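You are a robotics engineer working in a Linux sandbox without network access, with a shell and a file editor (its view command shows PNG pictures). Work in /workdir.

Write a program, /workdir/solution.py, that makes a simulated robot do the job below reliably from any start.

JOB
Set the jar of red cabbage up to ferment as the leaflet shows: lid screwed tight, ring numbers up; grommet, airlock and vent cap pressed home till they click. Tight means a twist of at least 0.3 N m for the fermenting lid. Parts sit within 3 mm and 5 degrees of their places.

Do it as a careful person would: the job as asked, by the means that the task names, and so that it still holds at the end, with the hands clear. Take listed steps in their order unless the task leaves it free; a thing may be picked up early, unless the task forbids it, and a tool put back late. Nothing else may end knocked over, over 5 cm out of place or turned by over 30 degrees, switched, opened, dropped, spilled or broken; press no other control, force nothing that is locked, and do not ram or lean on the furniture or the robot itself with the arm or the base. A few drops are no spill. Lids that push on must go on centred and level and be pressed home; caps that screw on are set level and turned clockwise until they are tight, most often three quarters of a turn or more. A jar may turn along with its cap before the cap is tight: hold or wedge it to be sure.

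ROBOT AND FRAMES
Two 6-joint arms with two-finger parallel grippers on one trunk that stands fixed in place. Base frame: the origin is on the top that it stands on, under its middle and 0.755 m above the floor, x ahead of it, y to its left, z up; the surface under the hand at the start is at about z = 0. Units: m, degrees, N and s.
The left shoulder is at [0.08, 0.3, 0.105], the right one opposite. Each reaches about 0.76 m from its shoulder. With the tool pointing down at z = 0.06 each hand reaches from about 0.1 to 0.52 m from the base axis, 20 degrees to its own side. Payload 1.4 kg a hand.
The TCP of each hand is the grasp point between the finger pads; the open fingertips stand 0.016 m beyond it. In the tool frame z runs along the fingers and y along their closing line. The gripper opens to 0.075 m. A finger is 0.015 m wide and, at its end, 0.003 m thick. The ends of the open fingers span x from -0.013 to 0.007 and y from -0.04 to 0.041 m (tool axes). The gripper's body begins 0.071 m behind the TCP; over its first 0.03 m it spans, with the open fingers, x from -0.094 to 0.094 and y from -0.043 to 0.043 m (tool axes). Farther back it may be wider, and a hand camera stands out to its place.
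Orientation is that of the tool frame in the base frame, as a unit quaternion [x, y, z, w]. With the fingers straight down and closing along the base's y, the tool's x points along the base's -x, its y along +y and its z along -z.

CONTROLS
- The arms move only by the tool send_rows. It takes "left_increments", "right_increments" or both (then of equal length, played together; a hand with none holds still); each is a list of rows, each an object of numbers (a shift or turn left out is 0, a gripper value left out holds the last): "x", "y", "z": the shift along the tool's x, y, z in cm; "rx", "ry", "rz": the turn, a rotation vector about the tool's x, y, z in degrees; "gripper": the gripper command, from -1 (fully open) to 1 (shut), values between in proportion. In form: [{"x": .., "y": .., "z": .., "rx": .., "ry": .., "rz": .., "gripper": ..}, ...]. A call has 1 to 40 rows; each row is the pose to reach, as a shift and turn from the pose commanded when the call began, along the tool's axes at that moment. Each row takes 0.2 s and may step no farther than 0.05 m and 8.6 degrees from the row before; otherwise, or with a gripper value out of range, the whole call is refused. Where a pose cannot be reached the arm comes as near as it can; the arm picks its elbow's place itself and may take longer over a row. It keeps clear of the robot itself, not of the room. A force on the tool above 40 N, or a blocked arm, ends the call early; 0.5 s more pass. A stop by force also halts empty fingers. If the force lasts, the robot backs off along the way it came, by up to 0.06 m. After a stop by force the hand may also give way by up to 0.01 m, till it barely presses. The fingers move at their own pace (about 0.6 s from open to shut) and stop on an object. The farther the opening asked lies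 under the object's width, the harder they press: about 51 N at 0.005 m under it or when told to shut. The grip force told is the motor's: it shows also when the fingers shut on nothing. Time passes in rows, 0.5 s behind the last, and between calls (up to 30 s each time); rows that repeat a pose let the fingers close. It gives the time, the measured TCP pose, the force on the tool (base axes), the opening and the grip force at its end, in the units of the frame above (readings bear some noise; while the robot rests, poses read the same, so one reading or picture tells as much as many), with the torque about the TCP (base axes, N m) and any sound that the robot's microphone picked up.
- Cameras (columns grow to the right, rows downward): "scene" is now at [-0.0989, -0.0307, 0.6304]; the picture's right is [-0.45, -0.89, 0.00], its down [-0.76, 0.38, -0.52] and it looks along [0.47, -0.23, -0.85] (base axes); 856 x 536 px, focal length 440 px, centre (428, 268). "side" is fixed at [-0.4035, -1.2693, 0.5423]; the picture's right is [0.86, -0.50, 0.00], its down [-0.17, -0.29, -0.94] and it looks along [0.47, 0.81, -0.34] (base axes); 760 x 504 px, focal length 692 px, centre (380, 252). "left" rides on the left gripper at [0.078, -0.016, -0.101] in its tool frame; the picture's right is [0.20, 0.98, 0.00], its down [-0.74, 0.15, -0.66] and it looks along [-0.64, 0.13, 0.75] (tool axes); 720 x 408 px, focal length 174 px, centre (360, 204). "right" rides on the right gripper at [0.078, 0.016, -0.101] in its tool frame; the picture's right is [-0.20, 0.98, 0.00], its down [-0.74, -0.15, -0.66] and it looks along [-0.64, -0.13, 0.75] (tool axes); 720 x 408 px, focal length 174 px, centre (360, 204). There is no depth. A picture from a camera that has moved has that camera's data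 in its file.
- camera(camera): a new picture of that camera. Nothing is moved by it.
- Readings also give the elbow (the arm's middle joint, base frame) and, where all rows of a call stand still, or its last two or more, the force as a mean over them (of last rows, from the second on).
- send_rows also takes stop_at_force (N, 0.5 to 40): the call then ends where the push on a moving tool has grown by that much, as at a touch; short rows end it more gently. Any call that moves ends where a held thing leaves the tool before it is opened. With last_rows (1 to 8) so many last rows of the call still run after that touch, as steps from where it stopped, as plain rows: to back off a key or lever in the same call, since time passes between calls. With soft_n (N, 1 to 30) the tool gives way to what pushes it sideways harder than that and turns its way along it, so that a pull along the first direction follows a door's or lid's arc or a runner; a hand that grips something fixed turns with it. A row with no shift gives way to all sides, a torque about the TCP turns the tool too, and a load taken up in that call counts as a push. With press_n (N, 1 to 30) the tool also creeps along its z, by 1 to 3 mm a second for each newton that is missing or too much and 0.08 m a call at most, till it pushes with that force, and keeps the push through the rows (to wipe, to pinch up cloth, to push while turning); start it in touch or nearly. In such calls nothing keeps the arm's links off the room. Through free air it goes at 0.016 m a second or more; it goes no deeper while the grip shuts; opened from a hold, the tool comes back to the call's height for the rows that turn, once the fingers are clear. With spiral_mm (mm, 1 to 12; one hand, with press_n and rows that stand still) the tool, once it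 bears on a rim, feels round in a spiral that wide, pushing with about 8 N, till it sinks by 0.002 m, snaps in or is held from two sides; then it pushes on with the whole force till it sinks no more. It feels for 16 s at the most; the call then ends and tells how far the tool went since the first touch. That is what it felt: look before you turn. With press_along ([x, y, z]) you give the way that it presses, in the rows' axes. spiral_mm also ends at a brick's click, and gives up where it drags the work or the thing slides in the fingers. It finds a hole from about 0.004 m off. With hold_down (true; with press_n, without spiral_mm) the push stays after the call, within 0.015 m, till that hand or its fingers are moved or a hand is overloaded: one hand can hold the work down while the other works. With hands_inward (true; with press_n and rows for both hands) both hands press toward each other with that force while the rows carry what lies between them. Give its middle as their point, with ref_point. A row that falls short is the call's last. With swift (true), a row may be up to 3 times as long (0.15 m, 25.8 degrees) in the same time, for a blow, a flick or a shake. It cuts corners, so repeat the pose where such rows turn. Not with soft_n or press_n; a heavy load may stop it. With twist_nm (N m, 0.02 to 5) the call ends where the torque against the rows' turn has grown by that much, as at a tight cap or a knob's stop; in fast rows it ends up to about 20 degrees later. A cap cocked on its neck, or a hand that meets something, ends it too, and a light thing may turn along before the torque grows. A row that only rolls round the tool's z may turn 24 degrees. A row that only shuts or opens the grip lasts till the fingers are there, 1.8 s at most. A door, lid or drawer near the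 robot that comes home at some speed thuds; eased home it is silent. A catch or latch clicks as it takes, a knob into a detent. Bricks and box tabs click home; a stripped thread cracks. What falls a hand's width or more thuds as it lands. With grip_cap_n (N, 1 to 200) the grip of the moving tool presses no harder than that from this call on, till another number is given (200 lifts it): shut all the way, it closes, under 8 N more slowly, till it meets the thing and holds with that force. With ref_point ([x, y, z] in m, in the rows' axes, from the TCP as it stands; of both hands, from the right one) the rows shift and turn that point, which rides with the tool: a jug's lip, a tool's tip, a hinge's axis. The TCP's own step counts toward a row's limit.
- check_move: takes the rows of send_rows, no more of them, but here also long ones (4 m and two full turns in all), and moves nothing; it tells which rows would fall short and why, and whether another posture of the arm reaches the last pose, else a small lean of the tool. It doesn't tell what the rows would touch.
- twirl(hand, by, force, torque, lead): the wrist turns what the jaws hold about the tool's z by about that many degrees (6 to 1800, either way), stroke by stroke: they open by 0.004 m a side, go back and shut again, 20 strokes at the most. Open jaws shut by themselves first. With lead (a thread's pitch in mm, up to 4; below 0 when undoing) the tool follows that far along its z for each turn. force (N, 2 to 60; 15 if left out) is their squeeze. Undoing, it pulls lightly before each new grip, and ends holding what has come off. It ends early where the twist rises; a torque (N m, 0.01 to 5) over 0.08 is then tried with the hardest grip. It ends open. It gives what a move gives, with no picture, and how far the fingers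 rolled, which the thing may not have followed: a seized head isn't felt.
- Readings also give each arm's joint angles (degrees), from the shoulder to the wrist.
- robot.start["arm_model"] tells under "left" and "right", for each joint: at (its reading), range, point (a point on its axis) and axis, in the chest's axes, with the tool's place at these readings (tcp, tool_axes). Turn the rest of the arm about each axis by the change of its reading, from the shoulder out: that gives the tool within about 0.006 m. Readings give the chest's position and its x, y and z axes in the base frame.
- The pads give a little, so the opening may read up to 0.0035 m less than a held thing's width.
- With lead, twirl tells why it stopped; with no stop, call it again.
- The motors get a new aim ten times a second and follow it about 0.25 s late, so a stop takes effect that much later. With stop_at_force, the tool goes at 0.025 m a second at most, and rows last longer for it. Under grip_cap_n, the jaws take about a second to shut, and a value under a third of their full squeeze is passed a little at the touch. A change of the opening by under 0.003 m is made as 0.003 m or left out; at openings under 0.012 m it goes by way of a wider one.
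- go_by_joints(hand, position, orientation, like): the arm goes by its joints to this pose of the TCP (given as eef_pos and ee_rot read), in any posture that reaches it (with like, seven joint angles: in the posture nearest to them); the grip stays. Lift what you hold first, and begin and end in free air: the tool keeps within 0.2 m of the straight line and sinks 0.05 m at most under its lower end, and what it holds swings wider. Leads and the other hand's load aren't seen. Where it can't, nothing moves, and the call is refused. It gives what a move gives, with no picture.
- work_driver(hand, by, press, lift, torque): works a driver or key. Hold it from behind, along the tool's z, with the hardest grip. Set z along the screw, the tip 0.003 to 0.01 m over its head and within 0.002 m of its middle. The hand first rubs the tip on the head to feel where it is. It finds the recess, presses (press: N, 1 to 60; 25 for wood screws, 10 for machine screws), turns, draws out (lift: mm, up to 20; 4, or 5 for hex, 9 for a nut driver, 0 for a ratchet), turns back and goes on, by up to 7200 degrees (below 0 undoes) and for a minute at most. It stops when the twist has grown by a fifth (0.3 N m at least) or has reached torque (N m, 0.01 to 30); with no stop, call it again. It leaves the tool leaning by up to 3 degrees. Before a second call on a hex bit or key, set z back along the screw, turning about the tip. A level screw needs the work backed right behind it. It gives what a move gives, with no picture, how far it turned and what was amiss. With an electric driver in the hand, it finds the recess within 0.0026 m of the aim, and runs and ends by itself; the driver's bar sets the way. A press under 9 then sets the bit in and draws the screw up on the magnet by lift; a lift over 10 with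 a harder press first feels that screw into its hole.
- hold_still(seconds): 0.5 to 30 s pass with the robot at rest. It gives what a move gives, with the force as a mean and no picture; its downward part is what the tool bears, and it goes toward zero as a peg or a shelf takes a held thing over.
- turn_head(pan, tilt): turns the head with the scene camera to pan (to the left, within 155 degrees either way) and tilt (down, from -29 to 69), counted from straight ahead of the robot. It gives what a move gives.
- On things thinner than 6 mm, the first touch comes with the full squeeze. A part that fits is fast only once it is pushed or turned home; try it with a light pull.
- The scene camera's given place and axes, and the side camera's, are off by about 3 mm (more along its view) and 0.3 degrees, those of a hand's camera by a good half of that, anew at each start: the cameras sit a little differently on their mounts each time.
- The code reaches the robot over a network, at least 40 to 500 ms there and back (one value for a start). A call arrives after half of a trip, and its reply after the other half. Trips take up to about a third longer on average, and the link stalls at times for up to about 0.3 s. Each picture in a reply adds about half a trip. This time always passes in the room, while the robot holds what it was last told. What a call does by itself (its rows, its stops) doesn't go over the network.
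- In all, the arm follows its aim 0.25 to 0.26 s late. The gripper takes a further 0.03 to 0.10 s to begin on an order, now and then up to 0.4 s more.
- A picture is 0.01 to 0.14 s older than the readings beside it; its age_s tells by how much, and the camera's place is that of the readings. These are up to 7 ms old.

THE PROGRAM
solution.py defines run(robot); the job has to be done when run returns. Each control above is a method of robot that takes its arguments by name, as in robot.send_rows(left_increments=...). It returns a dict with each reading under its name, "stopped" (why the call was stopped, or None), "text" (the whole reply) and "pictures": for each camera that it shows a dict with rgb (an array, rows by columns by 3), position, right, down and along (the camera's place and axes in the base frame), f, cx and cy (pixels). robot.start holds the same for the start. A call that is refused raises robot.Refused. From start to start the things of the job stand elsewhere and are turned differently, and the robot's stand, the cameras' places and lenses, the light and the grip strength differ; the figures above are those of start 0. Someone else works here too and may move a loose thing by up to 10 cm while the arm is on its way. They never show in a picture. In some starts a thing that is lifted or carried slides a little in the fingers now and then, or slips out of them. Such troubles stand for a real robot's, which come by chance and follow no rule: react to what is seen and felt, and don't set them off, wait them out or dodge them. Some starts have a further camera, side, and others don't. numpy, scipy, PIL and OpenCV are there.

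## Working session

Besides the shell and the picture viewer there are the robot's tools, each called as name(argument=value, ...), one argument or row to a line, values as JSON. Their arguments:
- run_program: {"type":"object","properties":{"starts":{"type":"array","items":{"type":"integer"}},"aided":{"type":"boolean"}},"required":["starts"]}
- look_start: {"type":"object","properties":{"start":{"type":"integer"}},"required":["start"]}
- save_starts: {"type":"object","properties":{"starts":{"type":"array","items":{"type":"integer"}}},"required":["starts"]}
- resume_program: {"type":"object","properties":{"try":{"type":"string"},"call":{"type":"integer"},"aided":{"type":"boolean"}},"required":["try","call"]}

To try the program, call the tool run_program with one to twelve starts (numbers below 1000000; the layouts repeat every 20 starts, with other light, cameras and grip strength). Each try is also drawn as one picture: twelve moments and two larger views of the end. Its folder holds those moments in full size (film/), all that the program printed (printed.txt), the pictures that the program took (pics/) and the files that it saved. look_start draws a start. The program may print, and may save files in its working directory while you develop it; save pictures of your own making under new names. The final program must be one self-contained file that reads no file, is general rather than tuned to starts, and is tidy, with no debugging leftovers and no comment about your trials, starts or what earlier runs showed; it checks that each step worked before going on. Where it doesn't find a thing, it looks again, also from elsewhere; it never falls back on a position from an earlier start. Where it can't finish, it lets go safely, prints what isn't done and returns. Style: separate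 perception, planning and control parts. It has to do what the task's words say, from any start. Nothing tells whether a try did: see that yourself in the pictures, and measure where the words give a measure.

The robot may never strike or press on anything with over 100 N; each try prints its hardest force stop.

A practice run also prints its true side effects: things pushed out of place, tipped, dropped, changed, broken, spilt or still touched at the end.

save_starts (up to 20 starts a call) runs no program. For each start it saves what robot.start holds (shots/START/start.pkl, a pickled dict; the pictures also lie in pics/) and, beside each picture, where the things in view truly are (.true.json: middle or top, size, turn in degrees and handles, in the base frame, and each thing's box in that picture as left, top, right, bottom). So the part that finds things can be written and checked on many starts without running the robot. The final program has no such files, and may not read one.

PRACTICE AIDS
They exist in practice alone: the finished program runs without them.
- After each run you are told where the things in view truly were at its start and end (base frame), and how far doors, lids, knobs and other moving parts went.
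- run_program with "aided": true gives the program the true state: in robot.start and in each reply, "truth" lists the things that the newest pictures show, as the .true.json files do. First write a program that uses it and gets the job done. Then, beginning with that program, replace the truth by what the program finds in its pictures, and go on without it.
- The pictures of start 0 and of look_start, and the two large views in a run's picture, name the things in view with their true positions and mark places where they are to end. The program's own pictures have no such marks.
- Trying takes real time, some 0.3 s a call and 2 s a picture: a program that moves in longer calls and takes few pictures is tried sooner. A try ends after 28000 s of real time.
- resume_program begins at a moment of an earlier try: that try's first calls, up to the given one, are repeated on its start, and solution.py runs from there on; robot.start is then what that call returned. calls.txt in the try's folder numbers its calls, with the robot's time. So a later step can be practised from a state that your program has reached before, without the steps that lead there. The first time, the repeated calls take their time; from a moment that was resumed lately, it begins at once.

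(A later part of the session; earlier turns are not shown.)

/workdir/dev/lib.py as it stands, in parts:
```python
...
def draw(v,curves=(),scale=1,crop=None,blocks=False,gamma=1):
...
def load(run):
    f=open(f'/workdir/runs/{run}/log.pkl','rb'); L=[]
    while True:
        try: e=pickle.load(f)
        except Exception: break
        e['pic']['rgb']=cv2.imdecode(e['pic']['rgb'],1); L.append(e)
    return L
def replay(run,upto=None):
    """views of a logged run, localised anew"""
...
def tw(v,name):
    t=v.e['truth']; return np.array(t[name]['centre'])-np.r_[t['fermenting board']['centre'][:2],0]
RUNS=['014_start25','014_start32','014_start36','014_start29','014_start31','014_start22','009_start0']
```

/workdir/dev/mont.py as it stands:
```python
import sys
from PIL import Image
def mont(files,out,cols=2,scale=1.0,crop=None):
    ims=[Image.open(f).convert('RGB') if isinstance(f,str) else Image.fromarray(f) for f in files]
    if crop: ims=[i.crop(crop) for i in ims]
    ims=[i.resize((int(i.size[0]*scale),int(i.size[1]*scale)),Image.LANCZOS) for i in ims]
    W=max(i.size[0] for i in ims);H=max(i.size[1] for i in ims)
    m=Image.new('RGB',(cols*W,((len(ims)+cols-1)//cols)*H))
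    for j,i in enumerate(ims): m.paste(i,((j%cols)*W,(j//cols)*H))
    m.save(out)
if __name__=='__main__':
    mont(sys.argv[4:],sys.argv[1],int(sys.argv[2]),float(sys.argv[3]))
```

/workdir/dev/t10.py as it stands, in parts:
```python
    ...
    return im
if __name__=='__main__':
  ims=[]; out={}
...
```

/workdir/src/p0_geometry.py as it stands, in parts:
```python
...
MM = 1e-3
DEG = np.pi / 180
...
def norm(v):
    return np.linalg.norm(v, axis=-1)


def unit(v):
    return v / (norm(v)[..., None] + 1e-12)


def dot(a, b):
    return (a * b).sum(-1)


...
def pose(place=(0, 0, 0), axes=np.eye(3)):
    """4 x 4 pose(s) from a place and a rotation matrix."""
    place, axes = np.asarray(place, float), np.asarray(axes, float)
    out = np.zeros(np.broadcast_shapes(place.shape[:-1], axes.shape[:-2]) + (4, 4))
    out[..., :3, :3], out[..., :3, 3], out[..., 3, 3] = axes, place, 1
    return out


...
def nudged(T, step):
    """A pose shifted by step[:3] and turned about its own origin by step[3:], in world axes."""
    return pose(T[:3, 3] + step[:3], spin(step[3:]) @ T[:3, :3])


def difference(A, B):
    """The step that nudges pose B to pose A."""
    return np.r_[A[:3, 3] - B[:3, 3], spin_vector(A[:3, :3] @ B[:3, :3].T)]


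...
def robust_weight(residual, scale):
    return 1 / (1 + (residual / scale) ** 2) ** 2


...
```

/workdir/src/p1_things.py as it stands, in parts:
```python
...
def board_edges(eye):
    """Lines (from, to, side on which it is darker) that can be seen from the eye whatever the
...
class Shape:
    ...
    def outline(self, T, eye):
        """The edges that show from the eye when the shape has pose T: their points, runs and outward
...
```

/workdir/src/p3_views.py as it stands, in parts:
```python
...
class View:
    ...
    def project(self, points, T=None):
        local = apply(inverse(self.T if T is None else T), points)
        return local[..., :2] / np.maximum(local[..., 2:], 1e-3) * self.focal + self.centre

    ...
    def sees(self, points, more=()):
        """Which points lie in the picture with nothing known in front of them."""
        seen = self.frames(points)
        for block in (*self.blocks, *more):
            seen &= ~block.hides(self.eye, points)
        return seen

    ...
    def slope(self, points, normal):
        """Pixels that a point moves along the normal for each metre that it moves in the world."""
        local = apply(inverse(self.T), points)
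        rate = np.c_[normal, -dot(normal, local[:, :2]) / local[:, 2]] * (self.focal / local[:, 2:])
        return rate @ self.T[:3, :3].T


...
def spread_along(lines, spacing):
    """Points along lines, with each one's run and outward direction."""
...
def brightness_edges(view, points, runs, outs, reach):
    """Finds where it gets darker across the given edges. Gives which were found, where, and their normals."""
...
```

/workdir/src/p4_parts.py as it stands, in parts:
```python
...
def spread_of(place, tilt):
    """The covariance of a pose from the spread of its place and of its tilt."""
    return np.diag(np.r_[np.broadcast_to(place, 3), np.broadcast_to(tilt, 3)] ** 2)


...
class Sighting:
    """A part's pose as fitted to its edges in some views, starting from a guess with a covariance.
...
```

View /workdir/v/a.png

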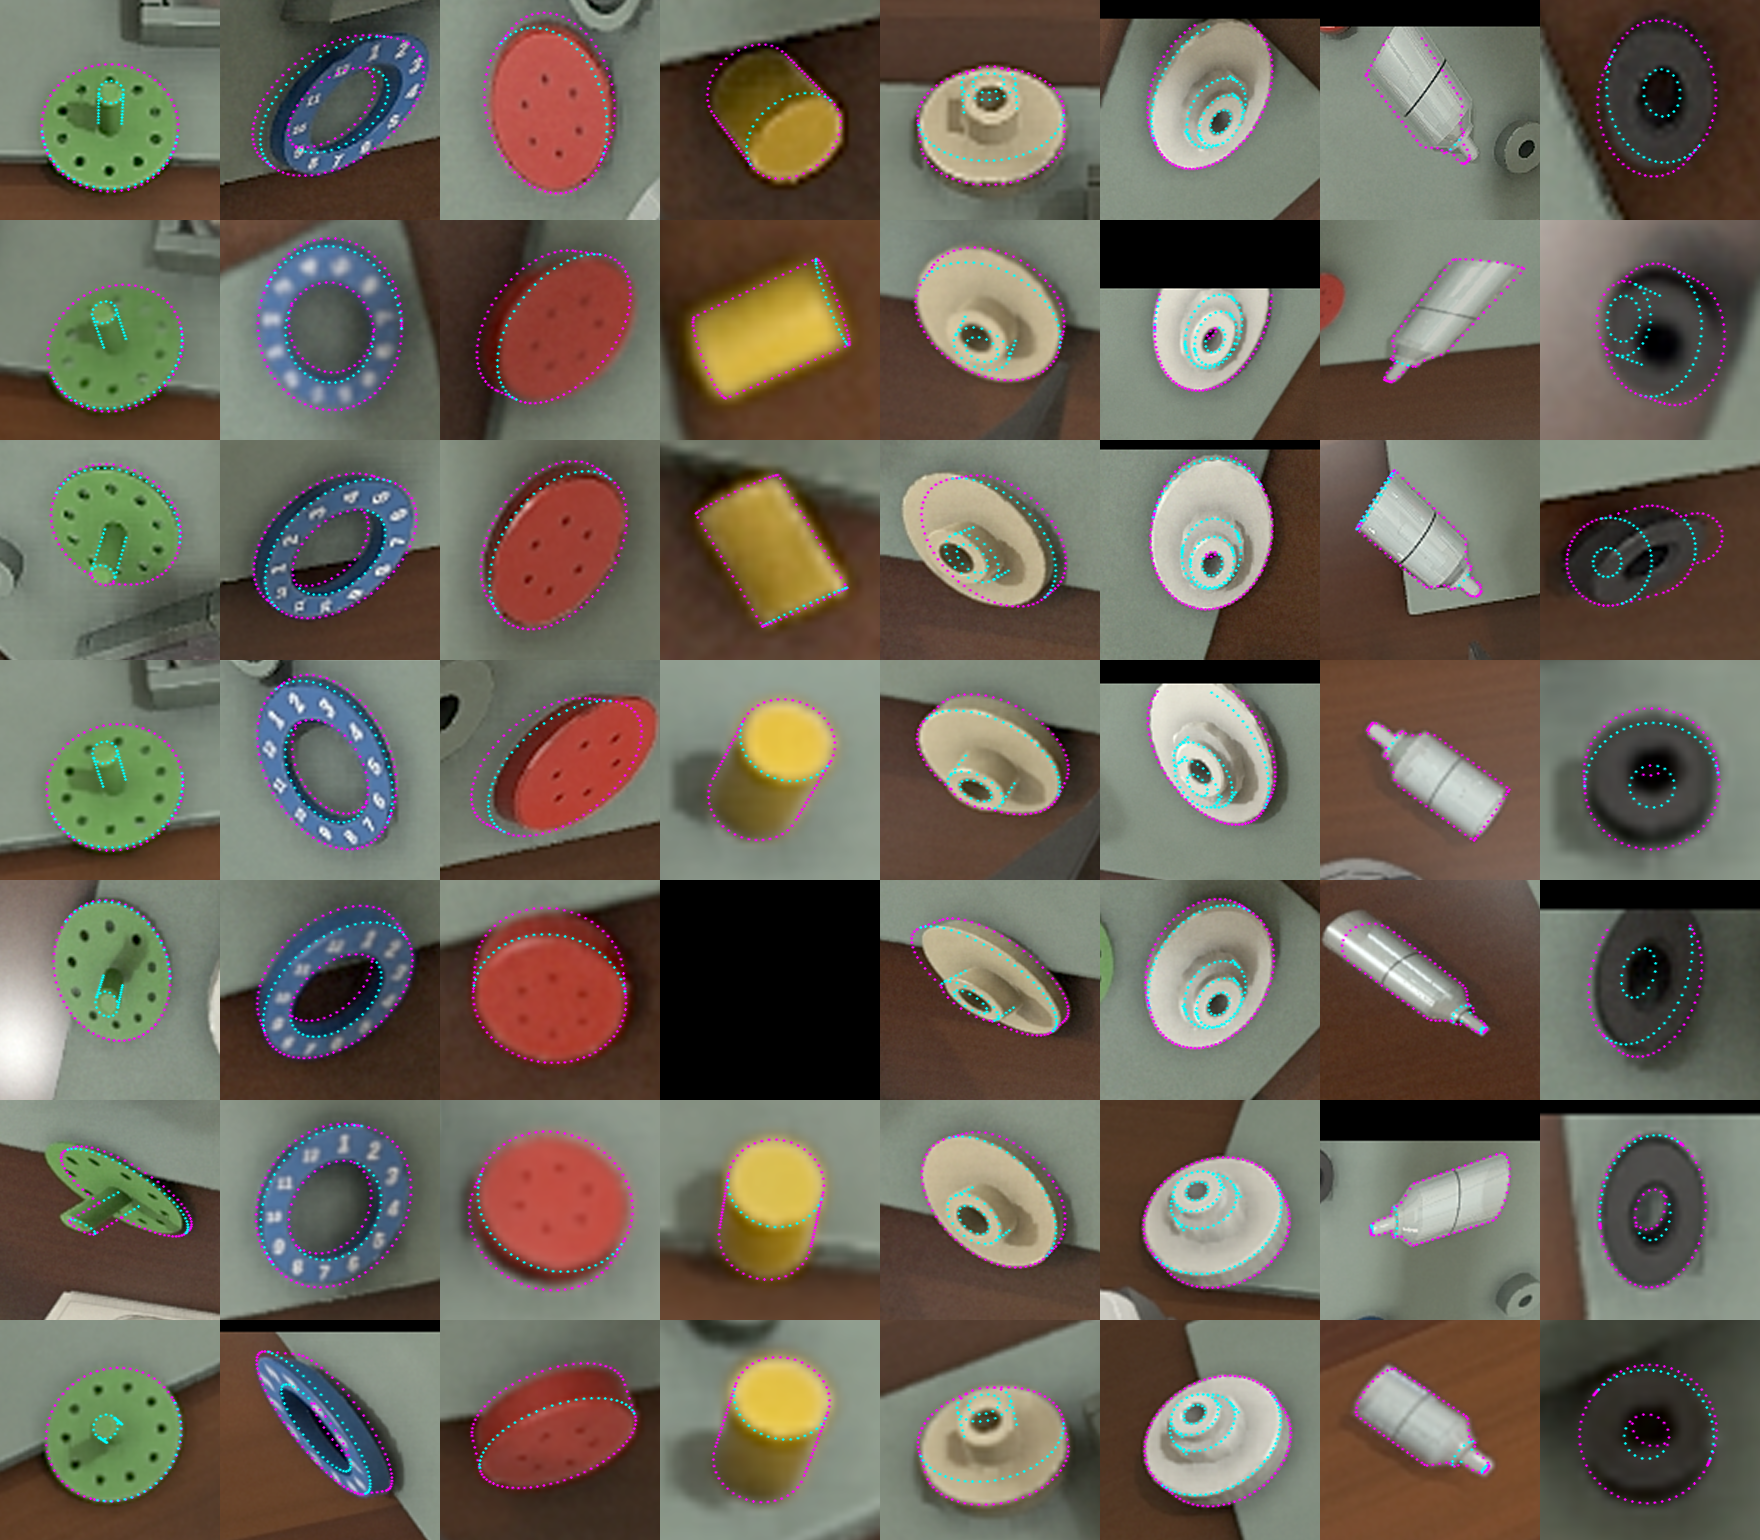

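```bash
cd /workdir && cat > dev/t11.py <<'E'
from lib import *
for run in RUNS[:3]:
    S,V=replay(run); print(run)
    for i,v in enumerate(V[:16]):
        line=f'{i:2d} {v.name:5s} {v.tag[:6]:6s} fit {v.fit:.2f} d{norm(v.T[:3,3]-v.e["T"][:3,3])*1e3:.1f}'
        for p in (PLATE,RING,CAP,FLOAT,WEIGHT,LID):
            t=v.e['truth'].get(p.name)
            if t is None or t['tilt']>1: continue
            c=tw(v,p.name)
            if not v.sees(c[None])[0]: line+=' '*20; continue
            s=Sighting(p,[v],pose(c),spread_of((.01,.01,.0001),.001))
            line+=' %s(%4.1f %4.1f)%.2f'%(p.name[-3:],*((s.place-c)[:2]*1e3),s.sharp)
        print(line)
E
python3 dev/t11.py
```

```text
014_start25
 0 scene start  fit 0.95 d0.0 ate( 0.4  0.5)1.00                     cap(-0.8  1.0)0.71 oat(-0.3  0.2)0.86 ght(-1.1  0.2)0.86 lid(-1.0 -0.3)0.95
 1 left  start  fit 0.91 d0.1                                                                                 ght(-0.2  2.2)0.46                    
 2 right start  fit 0.86 d0.2                     ing( 0.3  9.5)0.67                     oat( 0.3  5.8)0.97 ght(-0.3 13.2)0.89                    
 3 left  survey fit 1.00 d0.0                                                                                                                        
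 4 left  survey fit 0.88 d0.0 ate( 0.7 -0.7)0.86                     cap(-3.8  5.0)0.46                     ght(-0.4  0.6)0.81 lid(-1.0 -0.3)0.80
 5 left  survey fit 0.90 d0.0                     ing( 0.5  0.2)0.88                     oat(-0.0  1.1)0.85 ght(-0.3  1.3)0.86 lid(-0.5  0.9)0.93
 6 left  survey fit 1.00 d0.0                                                                                                                        
 7 right survey fit 1.00 d0.0                                                             oat(-0.4 -0.2)0.89                                        
 8 right survey fit 0.84 d0.0 ate( 0.6 -1.8)0.96                                         oat(-0.1 -0.8)0.78                     lid(-0.8 -2.5)0.95
 9 right survey fit 0.95 d0.0                     ing( 0.2  0.1)0.77 cap( 2.5 -0.6)0.50 oat( 0.2 -0.1)0.95                                        
10 right survey fit 0.97 d0.0                                         cap(-0.7  0.4)0.82 oat(-0.5 -0.1)0.81                                        
11 scene survey fit 0.95 d0.0 ate( 0.5  0.3)1.00                     cap(-0.5  1.0)0.75 oat(-0.7  0.3)0.86 ght(-1.1  0.2)0.87 lid(-1.0 -0.3)0.95
12 left  press  fit 0.91 d0.0 ate( 0.7 -0.4)0.98                     cap(-2.2  2.9)0.45                     ght(-0.9  0.1)0.88                    
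13 left  press  fit 0.75 d0.0 ate( 0.9 -0.0)0.91                     cap(-3.8  4.6)0.47                     ght(-0.3  0.4)0.79                    
14 left  stonew fit 0.95 d0.0                     ing( 0.2 -0.5)0.81                     oat(-0.3  0.3)0.91 ght(-1.1  0.9)0.98                    
15 left  stonew fit 0.83 d0.0                     ing( 0.7 -0.8)0.87                     oat( 0.4 -0.6)0.95 ght(-0.5  0.6)0.74                    
014_start32
 0 scene start  fit 0.94 d0.0 ate(-0.0  1.1)0.98 ing( 0.7 -0.3)0.79 cap( 0.0 -0.3)0.82 ght(-1.3  0.1)0.87 lid(-0.8  0.4)0.92
 1 left  start  fit 0.70 d0.0                                                             ght( 0.2 -11.7)0.61                    
 2 right start  fit 0.88 d0.0                                         cap(-0.5  3.2)0.46                                        
 3 left  survey fit 0.76 d0.0                                                             ght(-0.7 -8.2)0.89                    
 4 left  survey fit 0.72 d0.0 ate( 0.3 -1.5)0.94 ing( 1.4 -3.2)0.91 cap( 0.9 -1.8)0.97 ght( 1.3  0.3)0.97                    
 5 left  survey fit 0.82 d0.0                                                             ght(-0.2 -3.8)0.82 lid(-1.9 -5.5)0.75
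 6 left  survey fit 0.72 d0.0                                                             ght( 0.4 -3.0)0.64 lid(-1.4 -4.4)0.79
 7 right survey fit 0.88 d0.0                                                                                                    
 8 right survey fit 0.85 d0.0 ate( 0.5 -2.3)0.97 ing( 1.1  1.1)0.89 cap(-0.6 -0.2)0.50 ght( 0.2 -1.3)0.85 lid( 0.7 -3.5)0.83
 9 right survey fit 0.83 d0.0                                         cap(-0.4 -0.4)0.57 ght(-0.9 -0.9)0.88                    
10 right survey fit 0.71 d0.0                                         cap(-0.9 -1.5)0.41                                        
11 scene survey fit 0.95 d0.0 ate( 0.2  0.6)1.00 ing( 0.7 -0.3)0.77 cap( 0.4 -0.2)0.87 ght(-1.4 -0.5)0.86 lid(-0.8 -0.6)0.90
12 left  press  fit 0.84 d0.0 ate(-0.2 -3.2)0.98 ing( 1.8 -2.6)0.97                     ght( 0.1 -1.5)0.87 lid(-1.6 -2.2)0.90
13 left  press  fit 0.85 d0.0 ate( 0.0 -2.0)0.99 ing( 1.4 -2.1)0.92                                         lid(-1.0 -1.8)0.74
14 left  stonew fit 0.81 d0.0                                         cap( 0.2  1.2)0.47 ght(-0.6 -0.7)0.82                    
15 left  stonew fit 0.72 d0.0                                                             ght(-0.8 -1.4)0.89                    
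014_start36
 0 scene start  fit 0.91 d0.0 ate(-0.4  0.3)1.00 ing( 0.7  0.1)0.91 cap(-0.8  0.7)0.67 ght(-0.9 -0.2)0.86 lid(-1.0 -0.6)0.92
 1 left  start  fit 0.72 d0.0                                                             ght(-0.6 -6.5)0.67                    
 2 right start  fit 0.90 d0.0                     ing( 0.3 -0.5)0.83                                                            
 3 left  survey fit 0.92 d0.0                                                             ght(-1.3  0.1)0.95 lid(-0.1 -0.9)0.66
 4 left  survey fit 0.89 d0.0 ate(-0.5  2.0)0.92                     cap(-0.3  2.8)0.57 ght(-0.4  1.5)0.93                    
 5 left  survey fit 0.92 d0.0                                                             ght(-0.7  1.1)0.90 lid(-0.1  0.2)0.90
 6 left  survey fit 0.87 d0.0                                                             ght(-0.9  0.5)0.59 lid(-1.0 -0.3)0.72
 7 right survey fit 0.93 d0.0                     ing(-0.5 -0.4)0.80                                                            
 8 right survey fit 0.87 d0.0 ate( 0.9 -0.6)0.94 ing( 0.9  0.2)0.92 cap( 1.2  0.4)0.46                     lid(-0.8 -3.4)0.94
 9 right survey fit 0.96 d0.0 ate( 0.3 -0.6)0.76 ing( 0.2  0.1)0.92 cap( 1.4 -1.4)0.46                                        
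10 right survey fit 0.77 d0.0                     ing( 0.2 -0.0)0.80                                                            
11 scene survey fit 0.92 d0.0 ate(-0.4  0.1)1.00 ing( 0.5 -0.1)0.91 cap( 0.3 -0.2)0.71 ght(-0.8 -0.2)0.84 lid(-1.1 -0.8)0.95
12 right press  fit 0.87 d0.0 ate( 0.4 -0.1)0.97 ing( 0.4  0.0)0.92 cap( 0.6  0.9)0.49                     lid(-0.3 -2.5)0.96
13 right press  fit 0.88 d0.0 ate( 0.4 -0.0)0.93 ing( 0.8 -0.2)0.78 cap( 0.5  0.6)0.41                     lid( 0.4 -1.8)0.86
14 left  stonew fit 0.90 d0.0                     ing(-0.0 -0.2)0.91                     ght(-0.5  1.0)0.85                    
15 left  stonew fit 0.83 d0.0                     ing(-0.0 -1.5)0.85                     ght(-0.5  1.0)0.87                    
```

```bash
cd /workdir && cat > dev/t12.py <<'E'
from lib import *
S,V=replay(sys.argv[1]); ims=[]
for i in map(int,sys.argv[2:]):
    v=V[i]; P=spread_along(board_edges(v.eye),8*MM)[0]; cur=[(P[v.sees(P)],(255,0,0))]
    for p in (PLATE,RING,CAP,FLOAT,WEIGHT,LID):
        t=v.e['truth'].get(p.name)
        if t and t['tilt']<1: cur.append((p.shape.outline(pose(tw(v,p.name)),v.eye)[0],(255,0,255)))
    ims.append(draw(v,cur,2.2,gamma=.75))
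mont(ims,'v/a.png',1)
E
python3 dev/t12.py 014_start32 5 12
```

```text
(no output)
```

View /workdir/v/a.png

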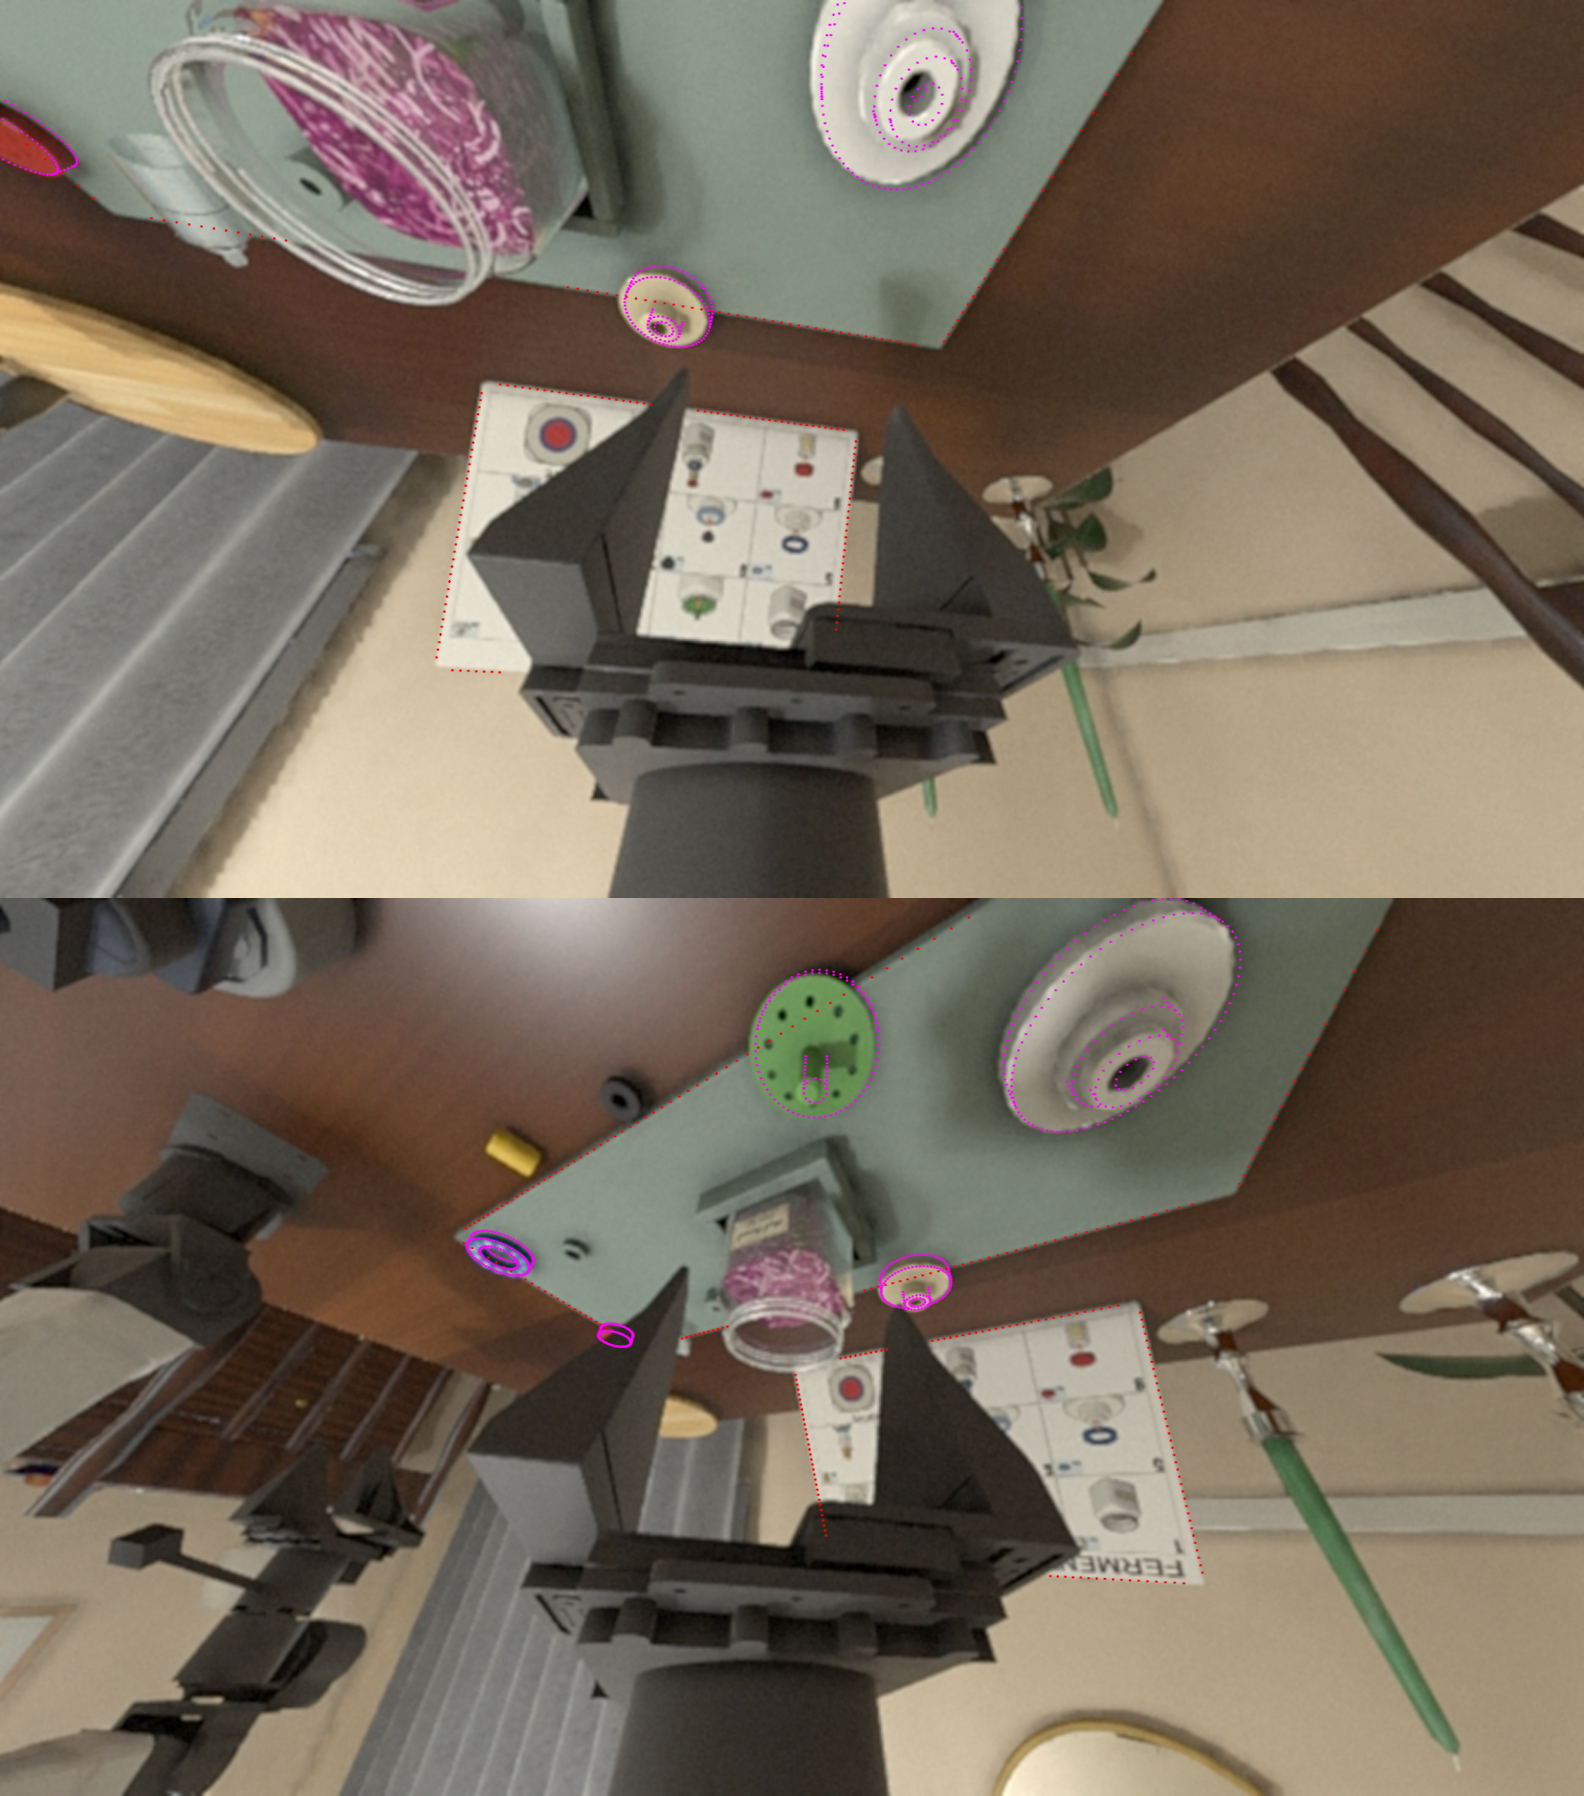

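```bash
cd /workdir && python3 - <<'E'
import json
for s in range(20):
    t={t['name']:t for c in('side','left','right','scene') for t in json.load(open(f'/workdir/shots/{s}/pics/000_{c}.true.json'))['things']} if True else 0
    b=t['fermenting board']; l=t.get('leaflet')
    print(s,b['centre'],b['yaw'],l and [round(x-y,4) for x,y in zip(l['centre'],b['centre'])],l and l['yaw'],l and l['size'],[round(x-y,4) for x,y in zip(t['jar of red cabbage']['centre'],b['centre'])])
E
cat > dev/t11.py <<'E'
from lib import *
def metric(runs=RUNS,show=False):
  A=[]
  for run in runs:
    S,V=replay(run); E=[]
    for i,v in enumerate(V):
        e=[]
        for p in (PLATE,RING,FLOAT,LID):
            t=v.e['truth'].get(p.name)
            if t is None or t['tilt']>1: continue
            c=tw(v,p.name)
            if not v.sees(c[None])[0] or norm(c-v.eye)>.3 and v.name!='scene': continue
            s=Sighting(p,[v],pose(c),spread_of((.01,.01,.0001),.001))
            if s.sharp>.7 and s.shown>.7: e.append(norm(np.cross(s.place-c,unit(c-v.eye)))*1e3)
        E.append(np.mean(e) if e else np.nan)
    E=np.array(E); A.append([np.nanmean(E[3:11]),np.nanmean(E[12:20]),np.nanmean(E[20:]),np.nanmax(E[12:]),np.mean([v.fit for v in V])])
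    if show: print(run,E.round(1))
  A=np.array(A); print(A.T.round(2),A.mean(0))
if __name__=='__main__': metric(show=True)
E
time python3 dev/t11.py 2>&1 | grep -v Warn
```

```text
0 [0.3, -0.17, 0.019] -90.0 [0.365, 0.07, 0.114] -90.0 [0.42, 0.193, 0.265] [0.0, 0.0, 0.056]
1 [0.3, -0.07, 0.019] -90.0 [0.365, 0.07, 0.114] -90.0 [0.42, 0.193, 0.265] [0.0, 0.0, 0.056]
2 [0.3, 0.03, 0.019] -90.0 [0.365, 0.07, 0.114] -90.0 [0.42, 0.193, 0.265] [0.0, 0.0, 0.056]
3 [0.3, -0.07, 0.019] -90.0 [0.365, 0.07, 0.114] -90.0 [0.42, 0.193, 0.265] [0.0, 0.0, 0.056]
4 [0.3, 0.03, 0.019] -90.0 [0.365, 0.07, 0.114] -90.0 [0.42, 0.193, 0.265] [0.0, 0.0, 0.056]
5 [0.3, -0.07, 0.019] -90.0 [0.365, 0.07, 0.114] -90.0 [0.42, 0.193, 0.265] [0.0, 0.0, 0.056]
6 [0.25, -0.02, 0.019] -90.0 [0.365, 0.07, 0.114] -90.0 [0.42, 0.193, 0.265] [0.0, 0.0, 0.056]
7 [0.3, -0.07, 0.019] -90.0 [0.365, 0.07, 0.114] -90.0 [0.42, 0.193, 0.265] [0.0, 0.0, 0.056]
8 [0.3, -0.07, 0.019] -90.0 [0.365, 0.07, 0.114] -90.0 [0.42, 0.193, 0.265] [0.0, 0.0, 0.056]
9 [0.3, -0.02, 0.019] -90.0 [0.365, 0.07, 0.114] -90.0 [0.42, 0.193, 0.265] [0.0, 0.0, 0.056]
10 [0.3, 0.03, 0.019] -90.0 [0.365, 0.07, 0.114] -90.0 [0.42, 0.193, 0.265] [0.0, 0.0, 0.056]
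11 [0.25, -0.07, 0.019] -90.0 [0.365, 0.07, 0.114] -90.0 [0.42, 0.193, 0.265] [0.0, 0.0, 0.056]
12 [0.3, 0.13, 0.019] -90.0 [0.365, 0.07, 0.114] -90.0 [0.42, 0.193, 0.265] [0.0, 0.0, 0.056]
13 [0.3, -0.07, 0.019] -90.0 [0.365, 0.07, 0.114] -90.0 [0.42, 0.193, 0.265] [0.0, 0.0, 0.056]
14 [0.3, 0.13, 0.019] -90.0 [0.365, 0.07, 0.114] -90.0 [0.42, 0.193, 0.265] [0.0, 0.0, 0.056]
15 [0.3, -0.07, 0.019] -90.0 [0.365, 0.07, 0.114] -90.0 [0.42, 0.193, 0.265] [0.0, 0.0, 0.056]
16 [0.3, 0.03, 0.019] -90.0 [0.365, 0.07, 0.114] -90.0 [0.42, 0.193, 0.265] [0.0, 0.0, 0.056]
17 [0.3, -0.02, 0.019] -90.0 [0.365, 0.07, 0.114] -90.0 [0.42, 0.193, 0.265] [0.0, 0.0, 0.056]
18 [0.3, 0.03, 0.019] -90.0 [0.365, 0.07, 0.114] -90.0 [0.42, 0.193, 0.265] [0.0, 0.0, 0.056]
19 [0.25, -0.02, 0.019] -90.0 [0.365, 0.07, 0.114] -90.0 [0.42, 0.193, 0.265] [0.0, 0.0, 0.056]
  E=np.array(E); A.append([np.nanmean(E[3:11]),np.nanmean(E[12:20]),np.nanmean(E[20:]),np.nanmax(E[12:]),np.mean([v.fit for v in V])])
014_start25 [0.6 nan 5.4 nan 1.  nan nan nan nan nan nan 0.7 0.7 0.8 nan nan 0.8 nan 0.6 0.4 0.2 0.2 nan nan nan 0.2 nan nan]
014_start32 [0.9 nan nan nan nan nan nan nan 1.5 nan nan 0.7 2.7 1.8 nan nan 3.1 2.5 1.4 0.7 nan 0.4 nan nan nan nan nan nan]
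014_start36 [0.6 nan 0.6 nan nan 0.3 1.  nan nan nan nan 0.6 0.4 0.5 nan nan 0.7 0.5 0.3 0.6 nan nan nan nan 0.6 0.3 0.4]
014_start29 [0.5 nan nan nan 0.7 nan nan nan 1.6 nan nan 0.5 0.7 1.7 nan nan 0.6 0.9 1.7 2.1 1.  0.7 nan 1.8 nan nan nan nan]
014_start31 [0.7 nan nan nan 0.7 nan nan nan nan nan nan 0.7 0.9 0.7 nan nan 0.7 0.7 nan nan nan nan nan nan nan nan]
014_start22 [0.4 nan 0.6 nan nan nan nan nan nan nan nan 0.7 nan nan nan nan 0.6 nan 0.5 0.4 1.1 2.2 nan 0.6 nan 0.6 0.9 0.9]
009_start0 [1.1 nan nan nan 1.1 2.  nan nan nan nan nan 0.7 1.2 nan nan 1.1 nan nan 0.2 0.5 0.7 1.  nan nan nan nan nan nan]
[[0.99 1.51 0.65 1.14 0.73  nan 1.53]
 [0.66 2.02 0.51 1.28 0.73 0.52 0.76]
 [0.22 0.39 0.43 1.16  nan 1.04 0.86]
 [0.83 3.12 0.7  2.13 0.87 2.15 1.16]
 [0.92 0.8  0.88 0.91 0.91 0.88 0.82]] [  nan 0.926   nan 1.567 0.875]
real	0m16.720s
user	0m20.616s
sys	0m0.374s
```

```bash
cd /workdir && cat runs/014_start32/pics/000_left.json | head -c 700; echo; cat > dev/t13.py <<'E'
from lib import *
def free_fit(v,withf=True,leaf=True):
    T0=v.T.copy(); f0=v.focal
    for reach in (5,4,3,2,2):
        L=board_edges(v.eye); L=L if leaf else L[:-4]
        parts=[spread_along([l],8*MM) for l in L]; ids=np.concatenate([np.full(len(p[0]),i) for i,p in enumerate(parts)])
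        E=[np.concatenate(c) for c in zip(*parts)]; ok=v.sees(E[0]); E=[c[ok] for c in E]; ids=ids[ok]
        found,target,normal=brightness_edges(v,*E,reach)
        for _ in range(3):
            r=dot(target-v.project(E[0]),normal); sl=v.slope(E[0],normal)
            rows=np.c_[-sl,-np.cross(E[0]-v.eye,sl),dot(v.project(E[0])-v.centre,normal)]
            w=found*robust_weight(r,reach*.6); P=np.diag(1/np.r_[[.01]*3,[.02]*3,.03 if withf else 1e-6]**2)
            d=np.linalg.solve(rows.T@(rows*w[:,None])+P,rows.T@(w*r)+P@np.r_[difference(T0,v.T),np.log(f0/v.focal)])
            v.T=nudged(v.T,d[:6]); v.focal*=np.exp(d[6])
    sd=np.sqrt(np.diag(np.linalg.inv(rows.T@(rows*w[:,None])+P)))
    res={i:round(float(np.median(r[(ids==i)&found])),2) for i in np.unique(ids[found]).tolist()}
    out=difference(v.T,T0)*np.r_[[1e3]*3,[1/DEG]*3],v.focal/f0,sd[6],res,len(L)
    v.T=T0; v.focal=f0
    return out
for run in RUNS:
    S,V=replay(run)
    for name in ('left','right','scene'):
        F=np.array([free_fit(v)[1:3] for v in V if v.name==name]); w=1/F[:,1]**2
        print(run,name,'f ratio %.4f'%np.average(F[:,0],weights=w),F[F[:,1]<.006,0])
    if run.endswith('32'):
        for i in (4,5,6,12,13,14,15,16): print(i,*free_fit(V[i],False))
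E
python3 dev/t13.py
```

```text
{"position": [0.3197, 0.2796, 0.2176], "right": [-0.2026, 0.9792, -0.0048], "down": [0.7445, 0.1572, 0.6489], "along": [0.6362, 0.128, -0.7608], "f": 173.8, "cx": 360.0, "cy": 204.0, "age_s": 0.036}
014_start25 left f ratio 0.9975 [1.    0.999]
014_start25 right f ratio 0.9965 [0.985 0.992 1.002]
014_start25 scene f ratio 1.0018 []
014_start32 left f ratio 1.0028 [0.999 1.004 1.004 1.003 0.996]
014_start32 right f ratio 1.0017 [0.996 1.005 1.009]
014_start32 scene f ratio 0.9994 []
4 [-1.434  1.366 -5.73  -0.416 -0.542 -0.033] 0.9999999999413226 9.999999959468842e-07 {0: -0.01, 2: 0.03, 3: 0.01, 6: 0.09, 8: 0.01, 9: -0.05} 10
5 [ 0.278  9.915 -6.571 -0.794 -0.636 -0.784] 1.0000000002135467 9.999999933643926e-07 {2: 0.17, 3: -0.11, 4: 0.01, 6: 0.14, 7: 0.17, 9: 0.11} 10
6 [ 0.64   9.109 -8.074 -0.587 -0.74  -0.857] 0.9999999999777366 9.999999959139907e-07 {0: 0.01, 2: 0.12, 4: 0.03, 6: 0.11, 8: 0.04} 10
12 [-0.002  5.1   -3.344 -0.384 -0.368 -0.344] 1.0000000002523888 9.999999638314521e-07 {0: -0.01, 2: 0.21, 3: -0.05, 4: -0.05, 6: 0.26, 7: 0.04, 8: 0.06, 9: 0.07} 10
13 [ 0.334  3.223 -1.187 -0.249 -0.156 -0.256] 1.0000000001720795 9.999999721759671e-07 {0: 0.01, 2: 0.18, 3: 0.14, 4: 0.02, 6: 0.22, 7: 0.02, 8: -0.0} 10
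14 [ 0.145  4.369 -3.604 -0.548 -0.287 -0.264] 1.000000000173588 9.999999745345825e-07 {1: 0.04, 2: -0.11, 3: 0.12, 5: 0.05, 6: 0.01, 8: 0.3} 9
15 [ 0.99   3.625 -3.694 -0.32  -0.285 -0.213] 1.0000000000311766 9.999999916491347e-07 {1: -0.01, 2: 0.03, 3: -0.0, 5: 0.07, 6: 0.01} 9
16 [ 0.579  6.644 -5.199 -0.361 -0.451 -0.562] 1.0000000000532288 9.999999942694303e-07 {0: -0.05, 2: 0.17, 4: 0.01, 6: 0.18, 7: 0.04, 8: 0.38, 9: 0.02} 10
014_start36 left f ratio 0.9978 [0.999]
014_start36 right f ratio 0.9947 [0.99  0.998 0.993 0.998]
014_start36 scene f ratio 1.0055 [1.005 1.006]
014_start29 left f ratio 0.9990 [0.999 1.002 0.996]
014_start29 right f ratio 0.9977 [0.993 1.002 1.006]
014_start29 scene f ratio 1.0031 []
014_start31 left f ratio 0.9972 [0.983 0.999 1.001]
014_start31 right f ratio 0.9965 [0.985 0.995]
014_start31 scene f ratio 1.0043 []
014_start22 left f ratio 0.9926 [0.994 0.995 0.957 1.   ]
014_start22 right f ratio 1.0009 [1.006 0.996 1.004]
014_start22 scene f ratio 1.0037 []
009_start0 left f ratio 0.9984 [0.999 0.992]Traceback (most recent call last):
  File "/workdir/dev/t13.py", line 23, in <module>
    F=np.array([free_fit(v)[1:3] for v in V if v.name==name]); w=1/F[:,1]**2
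                ~~~~~~~~^^^
  File "/workdir/dev/t13.py", line 8, in free_fit
    found,target,normal=brightness_edges(v,*E,reach)
                        ~~~~~~~~~~~~~~~~^^^^^^^^^^^^
  File "<string>", line 614, in brightness_edges
  File "<string>", line 582, in profiles
  File "<string>", line 582, in <genexpr>
  File "<string>", line 564, in sample
cv2.error: OpenCV(4.12.0) /io/opencv/modules/imgproc/src/imgwarp.cpp:1703: error: (-215:Assertion failed) !_map1.empty() in function 'remap'
```

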